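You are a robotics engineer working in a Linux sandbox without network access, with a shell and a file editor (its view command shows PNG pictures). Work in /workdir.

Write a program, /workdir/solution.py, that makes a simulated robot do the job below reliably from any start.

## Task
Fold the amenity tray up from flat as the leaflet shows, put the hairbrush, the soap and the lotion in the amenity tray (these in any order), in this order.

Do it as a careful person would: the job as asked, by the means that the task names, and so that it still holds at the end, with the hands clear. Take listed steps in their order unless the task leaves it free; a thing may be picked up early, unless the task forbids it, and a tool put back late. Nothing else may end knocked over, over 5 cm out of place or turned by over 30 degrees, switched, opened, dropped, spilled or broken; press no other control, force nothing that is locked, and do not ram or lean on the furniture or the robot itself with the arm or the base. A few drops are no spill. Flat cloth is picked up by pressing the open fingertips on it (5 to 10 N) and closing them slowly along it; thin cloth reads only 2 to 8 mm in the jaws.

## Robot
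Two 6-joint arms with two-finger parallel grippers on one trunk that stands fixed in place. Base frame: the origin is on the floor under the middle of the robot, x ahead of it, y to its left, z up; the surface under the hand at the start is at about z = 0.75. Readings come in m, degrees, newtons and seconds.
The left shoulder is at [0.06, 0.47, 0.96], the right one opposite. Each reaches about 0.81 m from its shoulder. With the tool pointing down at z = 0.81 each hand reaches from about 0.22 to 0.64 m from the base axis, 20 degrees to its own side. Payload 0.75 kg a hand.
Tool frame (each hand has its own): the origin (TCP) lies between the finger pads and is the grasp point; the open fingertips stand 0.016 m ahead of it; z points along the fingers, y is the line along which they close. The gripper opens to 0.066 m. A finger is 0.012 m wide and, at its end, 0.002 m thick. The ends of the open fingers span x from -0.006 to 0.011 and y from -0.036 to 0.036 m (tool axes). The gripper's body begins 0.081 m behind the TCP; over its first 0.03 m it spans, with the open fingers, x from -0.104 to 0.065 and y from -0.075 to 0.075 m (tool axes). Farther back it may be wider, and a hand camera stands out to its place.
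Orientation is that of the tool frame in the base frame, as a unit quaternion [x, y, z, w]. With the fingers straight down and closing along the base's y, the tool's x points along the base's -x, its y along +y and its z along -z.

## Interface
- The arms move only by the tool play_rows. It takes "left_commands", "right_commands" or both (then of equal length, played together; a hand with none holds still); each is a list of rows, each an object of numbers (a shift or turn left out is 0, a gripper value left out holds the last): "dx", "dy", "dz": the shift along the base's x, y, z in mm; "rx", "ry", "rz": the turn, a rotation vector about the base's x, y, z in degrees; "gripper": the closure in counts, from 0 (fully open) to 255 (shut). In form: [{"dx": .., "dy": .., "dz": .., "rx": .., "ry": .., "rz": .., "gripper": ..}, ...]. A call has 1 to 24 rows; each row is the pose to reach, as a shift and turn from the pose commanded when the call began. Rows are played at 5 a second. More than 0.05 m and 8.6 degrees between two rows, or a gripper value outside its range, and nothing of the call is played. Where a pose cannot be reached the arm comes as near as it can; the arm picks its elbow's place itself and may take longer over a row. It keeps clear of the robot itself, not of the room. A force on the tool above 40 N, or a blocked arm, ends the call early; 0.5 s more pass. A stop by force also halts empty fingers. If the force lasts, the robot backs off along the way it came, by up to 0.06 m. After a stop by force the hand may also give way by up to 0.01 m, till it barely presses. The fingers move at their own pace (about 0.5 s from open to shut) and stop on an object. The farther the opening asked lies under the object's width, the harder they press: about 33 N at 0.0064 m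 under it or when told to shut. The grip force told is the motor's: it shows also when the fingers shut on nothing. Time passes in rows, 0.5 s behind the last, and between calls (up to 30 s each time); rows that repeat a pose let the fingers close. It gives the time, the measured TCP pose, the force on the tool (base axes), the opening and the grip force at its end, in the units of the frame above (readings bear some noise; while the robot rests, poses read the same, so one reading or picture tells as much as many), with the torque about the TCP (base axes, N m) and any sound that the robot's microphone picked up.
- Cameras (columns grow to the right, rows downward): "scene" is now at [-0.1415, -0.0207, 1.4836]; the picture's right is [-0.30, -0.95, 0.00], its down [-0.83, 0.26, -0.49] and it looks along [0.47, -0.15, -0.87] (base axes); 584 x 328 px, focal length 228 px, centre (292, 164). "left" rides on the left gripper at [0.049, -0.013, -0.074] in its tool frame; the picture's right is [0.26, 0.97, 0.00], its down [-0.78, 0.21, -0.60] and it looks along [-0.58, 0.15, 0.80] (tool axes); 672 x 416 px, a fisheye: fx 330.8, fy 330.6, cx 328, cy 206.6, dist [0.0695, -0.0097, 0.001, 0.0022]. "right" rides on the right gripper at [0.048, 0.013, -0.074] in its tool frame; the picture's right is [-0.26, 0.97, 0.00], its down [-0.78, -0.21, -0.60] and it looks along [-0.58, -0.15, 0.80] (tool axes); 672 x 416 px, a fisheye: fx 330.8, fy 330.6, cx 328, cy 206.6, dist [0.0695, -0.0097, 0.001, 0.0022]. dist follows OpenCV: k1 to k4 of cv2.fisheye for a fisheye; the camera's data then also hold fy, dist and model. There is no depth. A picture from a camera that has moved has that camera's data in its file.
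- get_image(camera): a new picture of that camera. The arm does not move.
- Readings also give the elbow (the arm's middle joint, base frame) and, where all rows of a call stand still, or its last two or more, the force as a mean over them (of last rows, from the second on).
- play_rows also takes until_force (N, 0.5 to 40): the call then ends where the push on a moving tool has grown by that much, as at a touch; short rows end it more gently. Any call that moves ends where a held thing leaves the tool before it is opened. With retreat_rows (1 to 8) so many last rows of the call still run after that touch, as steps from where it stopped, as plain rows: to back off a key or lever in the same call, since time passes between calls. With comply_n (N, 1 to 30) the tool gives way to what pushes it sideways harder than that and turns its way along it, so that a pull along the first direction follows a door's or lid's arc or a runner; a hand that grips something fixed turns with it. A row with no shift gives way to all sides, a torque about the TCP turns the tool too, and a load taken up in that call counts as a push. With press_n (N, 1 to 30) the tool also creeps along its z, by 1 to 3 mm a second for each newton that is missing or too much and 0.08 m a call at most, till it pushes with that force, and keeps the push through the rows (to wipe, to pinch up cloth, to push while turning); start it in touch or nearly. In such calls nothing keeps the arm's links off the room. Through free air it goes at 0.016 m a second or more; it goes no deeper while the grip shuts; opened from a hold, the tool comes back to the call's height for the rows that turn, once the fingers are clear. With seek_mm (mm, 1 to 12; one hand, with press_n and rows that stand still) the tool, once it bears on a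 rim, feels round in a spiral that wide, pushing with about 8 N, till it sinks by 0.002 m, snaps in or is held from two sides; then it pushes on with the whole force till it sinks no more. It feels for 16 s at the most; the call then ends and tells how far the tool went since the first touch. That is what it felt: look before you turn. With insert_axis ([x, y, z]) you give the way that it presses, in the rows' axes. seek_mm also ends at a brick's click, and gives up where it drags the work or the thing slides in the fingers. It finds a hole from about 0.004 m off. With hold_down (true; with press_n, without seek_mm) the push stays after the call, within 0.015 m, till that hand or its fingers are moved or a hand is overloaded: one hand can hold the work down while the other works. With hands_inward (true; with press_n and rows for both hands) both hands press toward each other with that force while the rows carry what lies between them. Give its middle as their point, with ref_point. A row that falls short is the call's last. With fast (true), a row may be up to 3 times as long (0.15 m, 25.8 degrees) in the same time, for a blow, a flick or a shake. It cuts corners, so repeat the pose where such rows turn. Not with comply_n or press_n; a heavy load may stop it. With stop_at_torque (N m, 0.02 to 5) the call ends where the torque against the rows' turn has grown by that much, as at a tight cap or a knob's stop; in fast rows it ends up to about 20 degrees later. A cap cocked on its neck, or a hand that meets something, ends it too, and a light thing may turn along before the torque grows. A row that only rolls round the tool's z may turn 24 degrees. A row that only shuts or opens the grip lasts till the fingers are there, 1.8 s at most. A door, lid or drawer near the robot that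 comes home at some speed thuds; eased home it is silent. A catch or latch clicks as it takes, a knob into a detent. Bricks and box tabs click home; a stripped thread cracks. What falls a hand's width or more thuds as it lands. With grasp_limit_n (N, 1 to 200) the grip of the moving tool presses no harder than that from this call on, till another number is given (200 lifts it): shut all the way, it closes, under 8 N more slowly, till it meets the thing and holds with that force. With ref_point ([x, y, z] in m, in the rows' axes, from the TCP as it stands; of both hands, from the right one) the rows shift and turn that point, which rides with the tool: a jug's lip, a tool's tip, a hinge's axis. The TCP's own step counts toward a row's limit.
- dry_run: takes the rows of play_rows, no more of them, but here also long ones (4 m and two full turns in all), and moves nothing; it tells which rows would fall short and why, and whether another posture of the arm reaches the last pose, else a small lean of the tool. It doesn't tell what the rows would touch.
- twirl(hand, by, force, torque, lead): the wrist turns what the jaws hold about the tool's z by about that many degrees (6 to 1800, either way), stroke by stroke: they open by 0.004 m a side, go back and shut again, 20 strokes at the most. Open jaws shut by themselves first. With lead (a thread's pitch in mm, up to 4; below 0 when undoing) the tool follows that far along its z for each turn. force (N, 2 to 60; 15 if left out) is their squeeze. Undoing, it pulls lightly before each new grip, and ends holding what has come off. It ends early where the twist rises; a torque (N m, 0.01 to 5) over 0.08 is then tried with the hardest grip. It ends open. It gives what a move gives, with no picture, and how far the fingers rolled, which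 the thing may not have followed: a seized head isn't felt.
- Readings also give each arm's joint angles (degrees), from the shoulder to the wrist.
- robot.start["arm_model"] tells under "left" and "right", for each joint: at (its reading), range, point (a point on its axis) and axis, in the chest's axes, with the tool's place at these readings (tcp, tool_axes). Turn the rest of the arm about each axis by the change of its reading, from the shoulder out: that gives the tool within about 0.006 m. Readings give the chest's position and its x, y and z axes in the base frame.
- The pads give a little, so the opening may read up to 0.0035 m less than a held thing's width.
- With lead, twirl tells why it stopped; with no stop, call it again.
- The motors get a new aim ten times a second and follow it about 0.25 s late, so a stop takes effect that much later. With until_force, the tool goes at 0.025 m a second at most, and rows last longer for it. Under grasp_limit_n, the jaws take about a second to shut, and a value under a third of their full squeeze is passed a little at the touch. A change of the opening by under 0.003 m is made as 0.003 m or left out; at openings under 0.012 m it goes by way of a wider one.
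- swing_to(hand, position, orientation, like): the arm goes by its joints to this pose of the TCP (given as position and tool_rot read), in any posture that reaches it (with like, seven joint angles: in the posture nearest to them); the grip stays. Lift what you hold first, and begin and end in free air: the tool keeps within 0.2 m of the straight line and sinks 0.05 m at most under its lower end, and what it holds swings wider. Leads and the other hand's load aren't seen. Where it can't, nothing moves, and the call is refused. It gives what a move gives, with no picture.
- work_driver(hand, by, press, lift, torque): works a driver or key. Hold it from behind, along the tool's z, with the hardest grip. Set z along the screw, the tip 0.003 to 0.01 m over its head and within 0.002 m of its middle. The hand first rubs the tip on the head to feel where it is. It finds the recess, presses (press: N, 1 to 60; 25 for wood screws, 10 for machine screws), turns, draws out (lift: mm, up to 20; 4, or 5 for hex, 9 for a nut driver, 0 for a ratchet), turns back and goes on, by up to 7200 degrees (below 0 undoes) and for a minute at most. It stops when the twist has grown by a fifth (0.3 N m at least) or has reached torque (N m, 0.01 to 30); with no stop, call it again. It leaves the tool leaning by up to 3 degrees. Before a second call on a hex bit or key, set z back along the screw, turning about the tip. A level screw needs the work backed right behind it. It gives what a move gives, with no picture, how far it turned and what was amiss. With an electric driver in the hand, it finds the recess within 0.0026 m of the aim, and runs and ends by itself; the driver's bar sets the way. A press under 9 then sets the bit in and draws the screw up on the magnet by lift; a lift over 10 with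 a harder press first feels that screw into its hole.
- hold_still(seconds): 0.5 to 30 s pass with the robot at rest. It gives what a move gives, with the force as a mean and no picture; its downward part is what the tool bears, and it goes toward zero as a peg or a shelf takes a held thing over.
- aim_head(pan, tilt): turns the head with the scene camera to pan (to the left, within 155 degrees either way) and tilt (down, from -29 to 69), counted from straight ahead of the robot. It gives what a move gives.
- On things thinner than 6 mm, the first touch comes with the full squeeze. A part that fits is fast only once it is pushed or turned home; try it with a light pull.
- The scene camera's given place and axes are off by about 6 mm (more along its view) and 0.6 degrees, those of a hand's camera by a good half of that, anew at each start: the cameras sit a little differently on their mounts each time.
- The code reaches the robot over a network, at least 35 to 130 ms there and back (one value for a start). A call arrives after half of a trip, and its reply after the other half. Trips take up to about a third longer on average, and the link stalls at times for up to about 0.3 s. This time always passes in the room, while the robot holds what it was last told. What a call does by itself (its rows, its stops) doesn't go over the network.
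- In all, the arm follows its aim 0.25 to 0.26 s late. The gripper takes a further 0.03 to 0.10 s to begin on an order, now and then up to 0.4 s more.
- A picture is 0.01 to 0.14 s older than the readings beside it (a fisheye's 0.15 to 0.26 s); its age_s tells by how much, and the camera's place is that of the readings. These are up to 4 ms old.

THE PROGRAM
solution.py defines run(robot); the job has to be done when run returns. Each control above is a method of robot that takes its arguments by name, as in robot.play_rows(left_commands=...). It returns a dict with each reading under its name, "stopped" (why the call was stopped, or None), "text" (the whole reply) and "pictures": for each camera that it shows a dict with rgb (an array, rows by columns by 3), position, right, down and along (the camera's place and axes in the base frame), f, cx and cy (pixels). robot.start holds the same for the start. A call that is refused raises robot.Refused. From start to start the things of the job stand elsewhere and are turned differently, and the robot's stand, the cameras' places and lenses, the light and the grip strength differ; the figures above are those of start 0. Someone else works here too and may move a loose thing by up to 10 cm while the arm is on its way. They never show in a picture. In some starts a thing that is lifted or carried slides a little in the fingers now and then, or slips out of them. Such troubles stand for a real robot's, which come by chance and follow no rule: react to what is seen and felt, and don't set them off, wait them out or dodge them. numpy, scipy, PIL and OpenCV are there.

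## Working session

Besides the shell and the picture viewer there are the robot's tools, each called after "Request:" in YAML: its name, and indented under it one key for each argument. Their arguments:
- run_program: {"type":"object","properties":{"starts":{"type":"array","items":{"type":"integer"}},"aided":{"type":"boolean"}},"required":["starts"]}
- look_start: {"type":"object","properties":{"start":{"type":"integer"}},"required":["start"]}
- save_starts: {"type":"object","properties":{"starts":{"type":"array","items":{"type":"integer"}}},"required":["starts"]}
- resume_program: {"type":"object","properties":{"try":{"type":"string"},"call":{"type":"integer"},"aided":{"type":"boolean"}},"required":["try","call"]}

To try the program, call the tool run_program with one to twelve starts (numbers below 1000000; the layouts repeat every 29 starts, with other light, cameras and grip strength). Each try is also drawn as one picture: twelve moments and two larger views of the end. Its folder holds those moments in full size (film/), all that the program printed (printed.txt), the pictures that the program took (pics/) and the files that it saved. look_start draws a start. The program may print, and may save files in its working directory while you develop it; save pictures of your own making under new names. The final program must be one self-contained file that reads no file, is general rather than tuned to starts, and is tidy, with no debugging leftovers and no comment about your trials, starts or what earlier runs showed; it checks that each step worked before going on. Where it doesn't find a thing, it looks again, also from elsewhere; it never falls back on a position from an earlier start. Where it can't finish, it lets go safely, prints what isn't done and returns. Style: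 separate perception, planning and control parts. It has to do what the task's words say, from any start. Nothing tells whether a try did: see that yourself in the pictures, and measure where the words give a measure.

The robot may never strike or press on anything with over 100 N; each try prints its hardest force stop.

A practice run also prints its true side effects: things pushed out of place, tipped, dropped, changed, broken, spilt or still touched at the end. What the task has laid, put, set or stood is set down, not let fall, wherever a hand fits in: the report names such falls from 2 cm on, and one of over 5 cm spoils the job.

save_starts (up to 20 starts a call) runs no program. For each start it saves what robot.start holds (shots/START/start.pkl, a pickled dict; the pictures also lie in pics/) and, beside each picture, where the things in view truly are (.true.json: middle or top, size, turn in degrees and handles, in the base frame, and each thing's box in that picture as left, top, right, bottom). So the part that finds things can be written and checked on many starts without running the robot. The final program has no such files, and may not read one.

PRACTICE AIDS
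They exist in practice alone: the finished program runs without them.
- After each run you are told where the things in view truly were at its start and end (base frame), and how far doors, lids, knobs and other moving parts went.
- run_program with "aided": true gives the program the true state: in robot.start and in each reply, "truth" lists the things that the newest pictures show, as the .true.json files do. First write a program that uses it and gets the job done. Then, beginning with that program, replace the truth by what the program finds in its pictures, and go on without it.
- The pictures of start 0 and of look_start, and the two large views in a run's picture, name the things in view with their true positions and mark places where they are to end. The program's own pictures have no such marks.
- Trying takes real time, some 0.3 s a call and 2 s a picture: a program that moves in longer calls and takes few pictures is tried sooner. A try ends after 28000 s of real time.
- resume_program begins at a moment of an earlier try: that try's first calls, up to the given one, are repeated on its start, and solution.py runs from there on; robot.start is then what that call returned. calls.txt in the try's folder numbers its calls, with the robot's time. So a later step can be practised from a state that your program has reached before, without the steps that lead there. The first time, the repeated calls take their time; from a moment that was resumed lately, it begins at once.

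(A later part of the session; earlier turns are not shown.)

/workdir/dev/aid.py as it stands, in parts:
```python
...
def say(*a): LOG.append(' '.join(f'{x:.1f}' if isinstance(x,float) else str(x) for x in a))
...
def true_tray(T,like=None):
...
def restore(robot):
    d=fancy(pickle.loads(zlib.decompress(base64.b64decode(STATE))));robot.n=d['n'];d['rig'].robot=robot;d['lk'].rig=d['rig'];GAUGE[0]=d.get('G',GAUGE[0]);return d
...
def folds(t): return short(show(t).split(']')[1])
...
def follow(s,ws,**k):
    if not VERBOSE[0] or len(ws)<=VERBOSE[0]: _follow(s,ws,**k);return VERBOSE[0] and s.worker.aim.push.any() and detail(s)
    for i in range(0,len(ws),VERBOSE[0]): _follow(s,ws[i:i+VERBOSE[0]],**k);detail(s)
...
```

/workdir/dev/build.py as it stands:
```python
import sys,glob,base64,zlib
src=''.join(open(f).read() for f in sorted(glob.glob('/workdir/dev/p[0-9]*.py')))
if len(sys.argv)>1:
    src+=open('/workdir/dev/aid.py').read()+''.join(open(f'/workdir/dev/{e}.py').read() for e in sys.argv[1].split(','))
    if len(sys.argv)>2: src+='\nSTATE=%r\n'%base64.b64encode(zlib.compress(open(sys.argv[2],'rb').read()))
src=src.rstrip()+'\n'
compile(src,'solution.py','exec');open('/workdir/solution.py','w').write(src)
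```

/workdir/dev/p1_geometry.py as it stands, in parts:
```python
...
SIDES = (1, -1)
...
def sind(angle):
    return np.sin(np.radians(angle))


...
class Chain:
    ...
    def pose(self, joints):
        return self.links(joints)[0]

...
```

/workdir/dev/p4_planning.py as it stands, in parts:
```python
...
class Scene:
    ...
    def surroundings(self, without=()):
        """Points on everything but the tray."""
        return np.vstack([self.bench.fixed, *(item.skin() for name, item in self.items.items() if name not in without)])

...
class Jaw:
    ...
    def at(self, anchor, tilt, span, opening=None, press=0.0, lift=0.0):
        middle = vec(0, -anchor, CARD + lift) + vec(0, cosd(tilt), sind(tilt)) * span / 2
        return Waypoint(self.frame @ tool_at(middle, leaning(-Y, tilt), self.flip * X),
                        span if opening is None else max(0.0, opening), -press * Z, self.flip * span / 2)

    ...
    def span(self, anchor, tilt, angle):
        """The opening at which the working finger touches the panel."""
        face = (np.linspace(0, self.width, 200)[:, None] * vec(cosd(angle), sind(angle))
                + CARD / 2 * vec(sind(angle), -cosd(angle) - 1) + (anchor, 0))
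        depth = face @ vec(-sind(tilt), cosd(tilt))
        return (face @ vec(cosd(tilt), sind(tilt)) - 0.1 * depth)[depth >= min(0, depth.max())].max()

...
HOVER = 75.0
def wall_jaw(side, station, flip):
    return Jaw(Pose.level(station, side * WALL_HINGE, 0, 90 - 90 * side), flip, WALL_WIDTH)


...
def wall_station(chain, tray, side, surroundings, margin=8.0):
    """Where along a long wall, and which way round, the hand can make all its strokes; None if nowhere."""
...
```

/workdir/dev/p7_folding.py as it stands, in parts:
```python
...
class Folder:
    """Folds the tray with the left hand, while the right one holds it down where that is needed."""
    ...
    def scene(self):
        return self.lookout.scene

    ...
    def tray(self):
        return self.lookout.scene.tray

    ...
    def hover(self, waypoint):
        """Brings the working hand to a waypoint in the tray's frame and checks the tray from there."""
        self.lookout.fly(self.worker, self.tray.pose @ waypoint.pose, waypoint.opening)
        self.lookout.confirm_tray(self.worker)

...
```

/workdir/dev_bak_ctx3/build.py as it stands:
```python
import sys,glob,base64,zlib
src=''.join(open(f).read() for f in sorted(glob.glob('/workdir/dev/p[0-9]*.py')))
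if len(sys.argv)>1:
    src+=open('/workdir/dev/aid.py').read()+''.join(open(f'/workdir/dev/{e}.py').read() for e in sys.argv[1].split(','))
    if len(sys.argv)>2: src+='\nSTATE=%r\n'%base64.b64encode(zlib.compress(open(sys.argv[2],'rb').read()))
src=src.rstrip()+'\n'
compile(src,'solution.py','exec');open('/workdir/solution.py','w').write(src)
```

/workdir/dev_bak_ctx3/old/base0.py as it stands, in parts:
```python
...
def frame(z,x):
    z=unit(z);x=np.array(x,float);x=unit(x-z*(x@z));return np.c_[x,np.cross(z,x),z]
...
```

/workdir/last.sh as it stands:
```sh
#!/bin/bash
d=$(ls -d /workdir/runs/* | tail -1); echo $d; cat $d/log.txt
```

Request:
resume_program:
  try: "058_start0"
  call: 83
  aided: true

```text
start 0: the program ran to its end; ended at 299 s after 84 calls; force stops 1, the hardest at 45 N; side effects: none; picture: runs/059_start0/film.png
truly, at the start (base frame, m): amenity tray middle [0.47, 0.234, 0.751], turned -136.0 degrees; hairbrush middle [0.452, -0.265, 0.768], turned 112.0 degrees; amenity tray inside top [0.473, 0.231, 0.753], turned -136.0 degrees; soap middle [0.39, -0.333, 0.769], turned 112.0 degrees; lotion middle [0.357, -0.25, 0.795], turned 112.0 degrees; amenity tray right front ear middle [0.327, 0.208, 0.751], turned to 0.0 degrees (shut 90.0, open 0.0); amenity tray right outer wall middle [0.382, 0.148, 0.751], turned to 0.0 degrees (shut 90.0, open 0.0); amenity tray right wall top middle [0.363, 0.129, 0.751], turned to -0.0 degrees (shut 90.0, open 0.0); amenity tray right inner wall middle [0.344, 0.111, 0.751], turned to -0.0 degrees (shut 90.0, open 0.0); amenity tray front wall middle [0.412, 0.293, 0.751], turned to -0.0 degrees (shut 90.0, open 0.0); amenity tray right back ear middle [0.441,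 0.091, 0.751], turned to -0.0 degrees (shut 90.0, open 0.0); amenity tray back wall middle [0.528, 0.174, 0.751], turned to -0.0 degrees (shut 90.0, open 0.0); toiletries board middle [0.408, -0.283, 0.754], turned 112.0 degrees; amenity tray left front ear middle [0.499, 0.377, 0.751], turned to -0.0 degrees (shut 90.0, open 0.0); amenity tray left outer wall middle [0.558, 0.319, 0.751], turned to 0.0 degrees (shut 90.0, open 0.0); folding leaflet middle [0.635, -0.217, 0.883], turned -89.0 degrees
truly, at the end (base frame, m): amenity tray middle [0.443, 0.249, 0.751], turned -136.0 degrees; hairbrush middle [0.452, -0.265, 0.768], turned 112.0 degrees; amenity tray inside top [0.445, 0.246, 0.753], turned -136.0 degrees; soap middle [0.39, -0.333, 0.769], turned 112.0 degrees; lotion middle [0.357, -0.25, 0.795], turned 112.0 degrees; amenity tray front wall middle [0.385, 0.308, 0.752], turned to 0.0 degrees (shut 90.0, open 0.0); amenity tray left front ear middle [0.472, 0.391, 0.752], turned to 0.0 degrees (shut 90.0, open 0.0); amenity tray right front ear middle [0.299, 0.223, 0.752], turned to 0.0 degrees (shut 90.0, open 0.0); amenity tray left outer wall middle [0.531, 0.334, 0.752], turned to 0.0 degrees (shut 90.0, open 0.0); amenity tray right outer wall middle [0.355, 0.163, 0.752], turned to 0.1 degrees (shut 90.0, open 0.0); amenity tray back wall middle [0.5, 0.189, 0.752], turned to 0.0 degrees (shut 90.0, open 0.0); left desk drawer middle [0.466, 0.285, 0.628], slid to 0.0 (shut 0.0, open 0.36); amenity tray left wall top middle [0.55, 0.353, 0.752], turned to -0.0 degrees (shut 90.0, open 0.0); amenity tray right wall top middle [0.335, 0.144, 0.752], turned to -0.0 degrees (shut 90.0, open 0.0); amenity tray left inner wall middle [0.569, 0.372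, 0.752], turned to -0.0 degrees (shut 90.0, open 0.0); amenity tray right inner wall middle [0.316, 0.126, 0.752], turned to -0.0 degrees (shut 90.0, open 0.0)
truly, parts that move: amenity tray right front ear turns from 90 (shut) to 0 (open) degrees: 0 at the start, 0 to 0 on the way, 0 at the end; amenity tray right outer wall turns from 90 (shut) to 0 (open) degrees: 0 at the start, 0 to 0.1 on the way, 0.1 at the end; amenity tray right wall top turns from 90 (shut) to 0 (open) degrees: -0 at the start, -0 to -0 on the way, -0 at the end; amenity tray right inner wall turns from 90 (shut) to 0 (open) degrees: -0 at the start, -0 to -0 on the way, -0 at the end; amenity tray front wall turns from 90 (shut) to 0 (open) degrees: -0 at the start, -0 to 11 on the way, 0 at the end; amenity tray right back ear turns from 90 (shut) to 0 (open) degrees: -0 at the start, -0 to -0 on the way, 0 at the end; amenity tray back wall turns from 90 (shut) to 0 (open) degrees: -0 at the start, -0 to -0 on the way, 0 at the end; amenity tray left front ear turns from 90 (shut) to 0 (open) degrees: -0 at the start, -0 to -0 on the way, 0 at the end
```

```bash
cd /workdir; ./last.sh | cut -c1-200 | head -50
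```

```text
/workdir/runs/059_start0
1 t0 -1 G 10: th0 0.0 M -0.98 Fz 29 w 62.7 | 0.1 w 60.8 G 9 F 33 | 4.1 w 60.2 G 9 F 30 | 7.9 w 60.1 G 8 F 28 | 8.0 w 60.1 G 9 F 30
1 t0 -1 G 14: th0 0.9 M -0.97 Fz 31 w 63.1 | 1.1 w 62.0 G 12 F 32 | 6.2 w 61.7 G 12 F 31 | 10.1 w 61.5 G 13 F 29 | 10.1 w 61.5 G 13 F 30
1 t0 -1 G 18: th0 0.5 M -0.93 Fz 31 w 62.7 | 0.6 w 61.5 G 16 F 34 | 0.8 w 49.0 G 1 F 25 | 0.8 w 48.9 G 0 F 25 | 0.8 w 48.9 G 0 F 24
1 t0 -2 G 14: th0 0.8 M -0.98 Fz 32 w 62.2 | 1.0 w 58.9 G 13 F 33 | 6.2 w 58.8 G 12 F 28 | 10.0 w 58.7 G 11 F 29 | 10.1 w 58.7 G 13 F 31
1 t0 -2 G 18: th0 -0.0 M -1.00 Fz 31 w 62.6 | 0.2 w 59.4 G 16 F 34 | 6.2 w 59.1 G 16 F 28 | 9.5 w 58.9 G 16 F 28 | 9.5 w 58.9 G 15 F 30
1 t0 -3 G 14: th0 0.0 M -1.02 Fz 30 w 62.7 | 0.2 w 59.6 G 12 F 32 | 7.2 w 59.4 G 12 F 29 | 10.9 w 59.1 G 13 F 30 | 11.0 w 59.1 G 13 F 29
  #167 stopped in row 2 (left hand): the force on the tool passed its limit at 45 N (the readings are from after the stop); the commanded pose is now the measured one >> stopped in row 2 (left hand): 

    fo.follow([jaw.at(a,0,L.opening,press=15),jaw.at(a,0,66,press=5),jaw.at(a,0,66,lift=10)],grasp_limit_n=200);say(s)
    ~~~~~~~~~^^^^^^^^^^^^^^^^^^^^^^^^^^^^^^^^^^^^^^^^^^^^^^^^^^^^^^^^^^^^^^^^^^^^^^^^^^^^^^^^^^^^^^^^^^^^^^^^^^
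  File "solution.py", line 1822, in follow
    if not VERBOSE[0] or len(ws)<=VERBOSE[0]: _follow(s,ws,**k);return VERBOSE[0] and s.worker.aim.push.any() and detail(s)
                                              ~~~~~~~^^^^^^^^^^
  File "solution.py", line 1634, in follow
    self.rig.move(self.worker, *placed(self.tray.pose, waypoints), **options)
    ~~~~~~~~~~~~~^^^^^^^^^^^^^^^^^^^^^^^^^^^^^^^^^^^^^^^^^^^^^^^^^^^^^^^^^^^^
  File "solution.py", line 1451, in move
    stop = self.call("play_rows", **{arm.name + "_commands": arm.rows_for(steps[:MAX_ROWS])}, **options)
  File "solution.py", line 1431, in call
    raise Setback(f"a move was stopped ({stop})")
<run_path>.Setback: a move was stopped (stopped in row 2 (left hand): the force on the tool passed its limit at 45 N (the readings are from after the stop); the commanded pose is now the measured one)

calls 167 real 161.8
```

```bash
cd /workdir; cat > dev/e2.py <<'E'
def experiment(robot):
    d=restore(robot);rig,lk=d['rig'],d['lk'];fo=Folder(rig,lk);L=rig.left
    for side in SIDES:
      jaw=wall_jaw(side,*wall_station(L.chain,fo.tray,side,fo.scene.surroundings()))
      th=lambda:true_tray(TRUTH,fo.tray.pose).folds['wall',side];M=lambda:(jaw.frame.R.T@fo.tray.pose.R.T@np.array(rig.reply["left_moment"]))[0]
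      for G in (14,18,22):
        a=14.6;fo.hover(jaw.at(a,-2,66,lift=HOVER))
        fo.follow([jaw.at(a,-7,66,lift=12)]);s=f'{side} air M {M():.2f}';fo.follow([jaw.at(a,-7,66,lift=5)],stride=3)
        for t in np.arange(-7,0.1,0.75):
            fo.follow([jaw.at(a,t,66,press=14,lift=max(0,-66*sind(t)-3))],stride=6);sh=M()/L.force[2]/0.033;s+=f' {t}:{sh:.1f}({L.force[2]:.0f})'
            if sh<-0.4: break
        say(s);t0=t;sp=jaw.span(a,t0,0)
        fo.follow([jaw.at(a,t0,sp,press=14),jaw.at(a,t0,sp,press=26)],stride=8)
        s=f'   G {G}: th0 {th():.1f} M {M():.2f} Fz {L.force[2]:.0f} w {L.opening:.1f}'
        fo.follow([jaw.at(a,t0,sp-1,sp-14,press=26)],grasp_limit_n=G);a=L.opening-jaw.width+0.7
        def st(): return f' | {th():.1f} w {L.opening:.1f} G {rig.reply["left_grasp_force"]:.0f} F {L.force[2]:.0f}'
        s+=st()
        for t in (4,8):
            fo.follow([jaw.at(a,t0+t,a+jaw.width-1,sp-14,press=26)],stride=3);s+=st()
        fo.follow([jaw.at(a,t0+t,L.opening,press=10),jaw.at(a,t0+t,66),jaw.at(a,0,66,lift=10)],grasp_limit_n=200);say(s)
E
python3 dev/build.py e2 runs/058_start0/cp83.pkl
```

```text
(no output)
```

Request:
resume_program:
  try: "058_start0"
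  call: 83
  aided: true

```text
start 0: the program ran to its end; ended at 308 s after 106 calls; force stops 0; side effects: none; picture: runs/060_start0/film.png
truly, at the start (base frame, m): amenity tray middle [0.47, 0.234, 0.751], turned -136.0 degrees; hairbrush middle [0.452, -0.265, 0.768], turned 112.0 degrees; amenity tray inside top [0.473, 0.231, 0.753], turned -136.0 degrees; soap middle [0.39, -0.333, 0.769], turned 112.0 degrees; lotion middle [0.357, -0.25, 0.795], turned 112.0 degrees; amenity tray right front ear middle [0.327, 0.208, 0.751], turned to 0.0 degrees (shut 90.0, open 0.0); amenity tray right outer wall middle [0.382, 0.148, 0.751], turned to 0.0 degrees (shut 90.0, open 0.0); amenity tray right wall top middle [0.363, 0.129, 0.751], turned to -0.0 degrees (shut 90.0, open 0.0); amenity tray right inner wall middle [0.344, 0.111, 0.751], turned to -0.0 degrees (shut 90.0, open 0.0); amenity tray front wall middle [0.412, 0.293, 0.751], turned to -0.0 degrees (shut 90.0, open 0.0); amenity tray right back ear middle [0.441, 0.091, 0.751], turned to -0.0 degrees (shut 90.0, open 0.0); amenity tray back wall middle [0.528, 0.174, 0.751], turned to -0.0 degrees (shut 90.0, open 0.0); toiletries board middle [0.408, -0.283, 0.754], turned 112.0 degrees; amenity tray left front ear middle [0.499, 0.377, 0.751], turned to -0.0 degrees (shut 90.0, open 0.0); amenity tray left outer wall middle [0.558, 0.319, 0.751], turned to 0.0 degrees (shut 90.0, open 0.0); folding leaflet middle [0.635, -0.217, 0.883], turned -89.0 degrees
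truly, at the end (base frame, m): amenity tray middle [0.433, 0.259, 0.751], turned -136.0 degrees; hairbrush middle [0.452, -0.265, 0.768], turned 112.0 degrees; amenity tray inside top [0.436, 0.256, 0.753], turned -136.0 degrees; soap middle [0.39, -0.333, 0.769], turned 112.0 degrees; lotion middle [0.357, -0.25, 0.795], turned 112.0 degrees; amenity tray back wall middle [0.491, 0.199, 0.752], turned to 0.0 degrees (shut 90.0, open 0.0); amenity tray left back ear middle [0.576, 0.285, 0.752], turned to 0.1 degrees (shut 90.0, open 0.0); amenity tray right back ear middle [0.404, 0.116, 0.752], turned to 0.1 degrees (shut 90.0, open 0.0); amenity tray left outer wall middle [0.52, 0.344, 0.752], turned to 0.2 degrees (shut 90.0, open 0.0); amenity tray right outer wall middle [0.345, 0.173, 0.752], turned to 0.1 degrees (shut 90.0, open 0.0); amenity tray front wall middle [0.375, 0.318, 0.752], turned to 0.1 degrees (shut 90.0, open 0.0); amenity tray left wall top middle [0.54, 0.364, 0.752], turned to -0.0 degrees (shut 90.0, open 0.0); left desk drawer middle [0.466, 0.285, 0.628], slid to 0.0 (shut 0.0, open 0.36); amenity tray right wall top middle [0.326, 0.154, 0.752], turned to -0.0 degrees (shut 90.0, open 0.0); amenity tray left inner wall middle [0.559, 0.382, 0.752], turned to -0.0 degrees (shut 90.0, open 0.0); amenity tray right inner wall middle [0.306, 0.135, 0.752], turned to -0.0 degrees (shut 90.0, open 0.0)
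truly, parts that move: amenity tray right front ear turns from 90 (shut) to 0 (open) degrees: 0 at the start, 0 to 0 on the way, 0 at the end; amenity tray right outer wall turns from 90 (shut) to 0 (open) degrees: 0 at the start, 0 to 0.2 on the way, 0.1 at the end; amenity tray right wall top turns from 90 (shut) to 0 (open) degrees: -0 at the start, -0 to -0 on the way, -0 at the end; amenity tray right inner wall turns from 90 (shut) to 0 (open) degrees: -0 at the start, -0 to -0 on the way, -0 at the end; amenity tray front wall turns from 90 (shut) to 0 (open) degrees: -0 at the start, -0 to 10.6 on the way, 0.1 at the end; amenity tray right back ear turns from 90 (shut) to 0 (open) degrees: -0 at the start, -0 to 0.1 on the way, 0.1 at the end; amenity tray back wall turns from 90 (shut) to 0 (open) degrees: -0 at the start, -0 to 11.6 on the way, 0 at the end; amenity tray left front ear turns from 90 (shut) to 0 (open) degrees: -0 at the start, -0 to 0.1 on the way, 0.1 at the end
```

```bash
cd /workdir; ./last.sh | cut -c1-200 | head -50
```

```text
/workdir/runs/060_start0
1 air M 0.08 -7.0:0.7(16) -6.25:0.9(15) -5.5:0.7(16) -4.75:1.0(14) -4.0:0.7(13) -3.25:0.6(12) -2.5:-0.0(12) -1.75:-1.1(14)
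   G 14: th0 0.0 M -0.95 Fz 29 w 62.4 | 0.1 w 61.3 G 12 F 33 | 4.7 w 61.0 G 12 F 29 | 0.3 w 49.0 G 0 F 23
1 air M 0.06 -7.0:1.0(20) -6.25:0.9(18) -5.5:0.9(19) -4.75:0.9(16) -4.0:0.9(18) -3.25:1.0(16) -2.5:-1.1(16)
   G 18: th0 0.3 M -0.93 Fz 32 w 62.3 | 0.6 w 60.8 G 16 F 31 | 5.2 w 60.6 G 16 F 27 | 10.6 w 60.3 G 16 F 27
1 air M 0.07 -7.0:0.7(19) -6.25:0.9(13) -5.5:0.8(13) -4.75:0.9(17) -4.0:0.9(16) -3.25:0.7(15) -2.5:-1.1(15)
   G 22: th0 0.0 M -0.86 Fz 28 w 62.6 | 0.2 w 60.5 G 19 F 30 | 4.7 w 60.3 G 18 F 27 | 9.6 w 60.1 G 18 F 26
-1 air M -0.01 -7.0:1.0(17) -6.25:0.7(14) -5.5:0.6(15) -4.75:0.6(14) -4.0:0.7(16) -3.25:0.8(14) -2.5:0.7(15) -1.75:-1.3(14)
   G 14: th0 0.9 M -0.75 Fz 24 w 63.8 | 0.8 w 63.6 G 13 F 23 | 6.2 w 63.4 G 12 F 22 | 11.6 w 63.0 G 12 F 23
-1 air M -0.03 -7.0:0.7(14) -6.25:0.8(13) -5.5:0.8(13) -4.75:0.8(12) -4.0:0.8(14) -3.25:0.8(13) -2.5:0.0(13) -1.75:-1.3(13)
   G 18: th0 0.1 M -0.68 Fz 23 w 62.9 | 0.1 w 61.6 G 16 F 23 | 5.0 w 61.5 G 16 F 22 | 0.5 w 49.1 G 1 F 24
-1 air M -0.04 -7.0:0.8(14) -6.25:0.9(12) -5.5:0.8(13) -4.75:0.8(14) -4.0:0.9(13) -3.25:0.8(13) -2.5:0.7(14) -1.75:-1.4(13)
   G 22: th0 0.5 M -0.91 Fz 23 w 63.4 | 0.7 w 62.9 G 19 F 24 | 5.8 w 62.7 G 18 F 23 | 0.0 w 49.3 G 1 F 25
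calls 189 real 147.5
```

```bash
cd /workdir; cat > dev/e2.py <<'E'
def experiment(robot):
    d=restore(robot);rig,lk=d['rig'],d['lk'];fo=Folder(rig,lk);L=rig.left
    for side in SIDES:
      jaw=wall_jaw(side,*wall_station(L.chain,fo.tray,side,fo.scene.surroundings()))
      tt=lambda:true_tray(TRUTH,fo.tray.pose);th=lambda:tt().folds['wall',side];J=lambda v:jaw.frame.R.T@fo.tray.pose.R.T@np.array(v)
      for G,H,dt in((15,0,4),(15,0,8),(15,7,8),(18,7,8),(18,11,8),(12,7,8)):
        a=14.6;fo.hover(jaw.at(a,-2,66,lift=HOVER));t0=-2.5
        def W(t,sp,op,N,H=0): w=jaw.at(a,t,sp,op,press=N);w.push=w.push-jaw.frame.R@Y*H;return w
        fo.follow([jaw.at(a,-3,66,lift=8)]);fo.follow([jaw.at(a,-3,66)],stride=3);sp=jaw.span(a,t0,0)
        fo.follow([W(-3,66,66,10),W(-3,sp,sp,10),W(t0,sp,sp,27)],stride=8);p0=tt().pose
        s=f'{side} G {G} H {H}: th0 {th():.1f} M {J(rig.reply["left_moment"])[0]:.2f} w {L.opening:.1f}'
        fo.follow([W(t0,sp-1,sp-14,27,H)],grasp_limit_n=G);a=L.opening-jaw.width+0.7
        def st(): return f' | {th():.1f} w {L.opening:.1f} G {rig.reply["left_grasp_force"]:.0f} F {J(L.force)[1]:.0f},{L.force[2]:.0f} M {J(rig.reply["left_moment"])[0]:.2f} s {J(tt().pose.p-p0.p)[1]:.0f}'
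        s+=st();fo.follow([W(t0+dt,a+jaw.width-1,sp-14,27,H)],stride=3);s+=st()
        if H==0:
          for g in (12,10,8,6,5,4,3):
            if th()<2: break
            fo.follow([W(t0+dt,a+jaw.width-1,sp-14,27,H)],grasp_limit_n=g);s+=f' {rig.reply["left_grasp_force"]}:{th():.1f}'
        fo.follow([jaw.at(a,t0+dt,L.opening,press=10),jaw.at(a,t0+dt,66),jaw.at(a,0,66,lift=10)],grasp_limit_n=200);say(s)
E
python3 dev/build.py e2 runs/058_start0/cp83.pkl
```

```text
(no output)
```

Request:
resume_program:
  try: "058_start0"
  call: 83
  aided: true

```text
start 0: the program ran to its end; ended at 349 s after 136 calls; force stops 0; side effects: none; picture: runs/061_start0/film.png
truly, at the start (base frame, m): amenity tray middle [0.47, 0.234, 0.751], turned -136.0 degrees; hairbrush middle [0.452, -0.265, 0.768], turned 112.0 degrees; amenity tray inside top [0.473, 0.231, 0.753], turned -136.0 degrees; soap middle [0.39, -0.333, 0.769], turned 112.0 degrees; lotion middle [0.357, -0.25, 0.795], turned 112.0 degrees; amenity tray right front ear middle [0.327, 0.208, 0.751], turned to 0.0 degrees (shut 90.0, open 0.0); amenity tray right outer wall middle [0.382, 0.148, 0.751], turned to 0.0 degrees (shut 90.0, open 0.0); amenity tray right wall top middle [0.363, 0.129, 0.751], turned to -0.0 degrees (shut 90.0, open 0.0); amenity tray right inner wall middle [0.344, 0.111, 0.751], turned to -0.0 degrees (shut 90.0, open 0.0); amenity tray front wall middle [0.412, 0.293, 0.751], turned to -0.0 degrees (shut 90.0, open 0.0); amenity tray right back ear middle [0.441, 0.091, 0.751], turned to -0.0 degrees (shut 90.0, open 0.0); amenity tray back wall middle [0.528, 0.174, 0.751], turned to -0.0 degrees (shut 90.0, open 0.0); toiletries board middle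 [0.408, -0.283, 0.754], turned 112.0 degrees; amenity tray left front ear middle [0.499, 0.377, 0.751], turned to -0.0 degrees (shut 90.0, open 0.0); amenity tray left outer wall middle [0.558, 0.319, 0.751], turned to 0.0 degrees (shut 90.0, open 0.0); folding leaflet middle [0.635, -0.217, 0.883], turned -89.0 degrees
truly, at the end (base frame, m): amenity tray middle [0.439, 0.252, 0.751], turned -136.0 degrees; hairbrush middle [0.452, -0.265, 0.768], turned 112.0 degrees; amenity tray inside top [0.442, 0.249, 0.753], turned -136.0 degrees; soap middle [0.39, -0.333, 0.769], turned 112.0 degrees; lotion middle [0.357, -0.25, 0.795], turned 112.0 degrees; amenity tray back wall middle [0.497, 0.193, 0.752], turned to 0.0 degrees (shut 90.0, open 0.0); amenity tray left back ear middle [0.583, 0.278, 0.752], turned to 0.3 degrees (shut 90.0, open 0.0); amenity tray right back ear middle [0.41, 0.109, 0.752], turned to 0.1 degrees (shut 90.0, open 0.0); amenity tray left outer wall middle [0.527, 0.338, 0.752], turned to 0.5 degrees (shut 90.0, open 0.0); amenity tray right outer wall middle [0.352, 0.167, 0.752], turned to 0.2 degrees (shut 90.0, open 0.0); amenity tray front wall middle [0.381, 0.312, 0.752], turned to 0.0 degrees (shut 90.0, open 0.0); amenity tray left wall top middle [0.547, 0.357, 0.752], turned to 0.0 degrees (shut 90.0, open 0.0); amenity tray right wall top middle [0.332, 0.147, 0.752], turned to -0.0 degrees (shut 90.0, open 0.0); left desk drawer middle [0.466, 0.285, 0.628], slid to 0.0 (shut 0.0, open 0.36); amenity tray left inner wall middle [0.566, 0.376, 0.752], turned to 0.0 degrees (shut 90.0, open 0.0); amenity tray right inner wall middle [0.313, 0.129, 0.752], turned to -0.0 degrees (shut 90.0, open 0.0)
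truly, parts that move: amenity tray right front ear turns from 90 (shut) to 0 (open) degrees: 0 at the start, 0 to 0.1 on the way, 0.1 at the end; amenity tray right outer wall turns from 90 (shut) to 0 (open) degrees: 0 at the start, 0 to 0.2 on the way, 0.2 at the end; amenity tray right wall top turns from 90 (shut) to 0 (open) degrees: -0 at the start, -0 to -0 on the way, -0 at the end; amenity tray right inner wall turns from 90 (shut) to 0 (open) degrees: -0 at the start, -0 to -0 on the way, -0 at the end; amenity tray front wall turns from 90 (shut) to 0 (open) degrees: -0 at the start, -0 to 10.1 on the way, 0 at the end; amenity tray right back ear turns from 90 (shut) to 0 (open) degrees: -0 at the start, -0 to 0.1 on the way, 0.1 at the end; amenity tray back wall turns from 90 (shut) to 0 (open) degrees: -0 at the start, -0 to 11.7 on the way, 0 at the end; amenity tray left front ear turns from 90 (shut) to 0 (open) degrees: -0 at the start, -0 to 0.1 on the way, 0.1 at the end
```

```bash
cd /workdir; ./last.sh | cut -c1-220 | head -50
```

```text
/workdir/runs/061_start0
1 G 15 H 0: th0 0.0 M -0.98 w 62.3 | 0.4 w 58.4 G 12 F 8,33 M -1.01 s 0 | 4.5 w 58.2 G 17 F 3,28 M -1.00 s 0 13.1:4.8 10.1:4.8 9.9:4.8 6.5:4.8 6.8:4.8 3.4:4.8 3.7:4.8
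1 G 15 H 0: th0 0.7 M -0.97 w 62.4 | 0.9 w 57.5 G 13 F 7,33 M -1.00 s 0 | 9.9 w 57.3 G 15 F 4,27 M -0.97 s 0 13.2:10.0 10.2:10.0 9.6:10.0 7.2:10.1 6.3:10.1 3.7:10.1 3.9:10.1
1 G 15 H 7: th0 0.0 M -0.88 w 61.9 | 0.3 w 57.5 G 13 F 14,29 M -0.82 s 0 | 9.2 w 57.3 G 16 F 10,27 M -0.81 s -0
1 G 18 H 7: th0 0.0 M -1.00 w 62.4 | 0.1 w 59.5 G 15 F 10,28 M -0.82 s 0 | 9.8 w 59.1 G 16 F 11,27 M -0.91 s 0
1 G 18 H 11: th0 0.0 M -0.89 w 62.9 | -0.0 w 59.4 G 16 F 14,30 M -0.59 s 0 | 9.3 w 57.7 G 16 F 12,24 M -0.79 s -1
1 G 12 H 7: th0 0.0 M -0.95 w 62.4 | -0.0 w 58.9 G 10 F 11,32 M -0.65 s -0 | 9.6 w 58.7 G 10 F 10,27 M -0.91 s -0
-1 G 15 H 0: th0 0.0 M -0.68 w 62.3 | 0.3 w 60.1 G 12 F 4,24 M -0.59 s -0 | 4.8 w 59.8 G 16 F 4,22 M -0.83 s -0 13.3:4.8 9.9:4.8 9.9:4.8 7.2:4.8 6.9:4.8 3.7:4.8 3.7:4.8
-1 G 15 H 0: th0 0.7 M -0.96 w 64.1 | 0.9 w 63.8 G 16 F -0,25 M -0.73 s 0 | 11.4 w 63.3 G 15 F 4,23 M -1.01 s 0 14.2:11.6 9.9:11.7 10.6:11.7 6.4:11.7 6.7:11.7 3.6:11.7 3.3:11.7
-1 G 15 H 7: th0 0.0 M -0.79 w 62.6 | 0.1 w 59.6 G 13 F 13,22 M -0.61 s 0 | 9.6 w 59.4 G 15 F 11,23 M -0.74 s 0
-1 G 18 H 7: th0 0.0 M -0.82 w 62.7 | 0.0 w 61.0 G 16 F 11,24 M -0.71 s 0 | 10.1 w 60.6 G 16 F 11,24 M -0.80 s 0
-1 G 18 H 11: th0 0.0 M -0.77 w 62.9 | -0.0 w 58.8 G 16 F 12,26 M -0.08 s -0 | 8.5 w 57.0 G 15 F 10,27 M -0.86 s -2
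-1 G 12 H 7: th0 0.0 M -1.05 w 65.9 | -0.0 w 62.9 G 9 F 5,26 M -0.06 s 0 | 10.5 w 62.2 G 10 F 11,26 M -0.84 s 0
calls 219 real 207.3
```

```bash
cd /workdir && wc -l dev/*.py && cat tmp/ed.py && cat dev/build.py
```

```text
   123 dev/aid.py
     7 dev/build.py
    27 dev/dry.py
    10 dev/e1.py
    19 dev/e2.py
   283 dev/p1_geometry.py
   171 dev/p2_tray.py
   458 dev/p3_perception.py
   416 dev/p4_planning.py
   158 dev/p5_control.py
   118 dev/p6_lookout.py
    98 dev/p7_folding.py
   228 dev/prim.py
  2116 total
D='/workdir/dev/'
P1,P2,P3,P4,P5,P6,P7,P8,P9,AID=[D+n+'.py' for n in('p1_geometry','p2_tray','p3_perception','p4_planning','p5_control','p6_lookout','p7_folding','p8_packing','p9_run','aid')]
def sub(f,a,b):
    s=open(f).read();assert s.count(a)==1,(f,a,s.count(a));open(f,'w').write(s.replace(a,b))
def between(f,a,b,new):
    s=open(f).read();i=s.index(a);j=s.index(b,i) if b else len(s);open(f,'w').write(s[:i]+new+s[j:])
def append(f,new): open(f,'a').write(new)
import sys,glob,base64,zlib
src=''.join(open(f).read() for f in sorted(glob.glob('/workdir/dev/p[0-9]*.py')))
if len(sys.argv)>1:
    src+=open('/workdir/dev/aid.py').read()+''.join(open(f'/workdir/dev/{e}.py').read() for e in sys.argv[1].split(','))
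    if len(sys.argv)>2: src+='\nSTATE=%r\n'%base64.b64encode(zlib.compress(open(sys.argv[2],'rb').read()))
src=src.rstrip()+'\n'
compile(src,'solution.py','exec');open('/workdir/solution.py','w').write(src)
```

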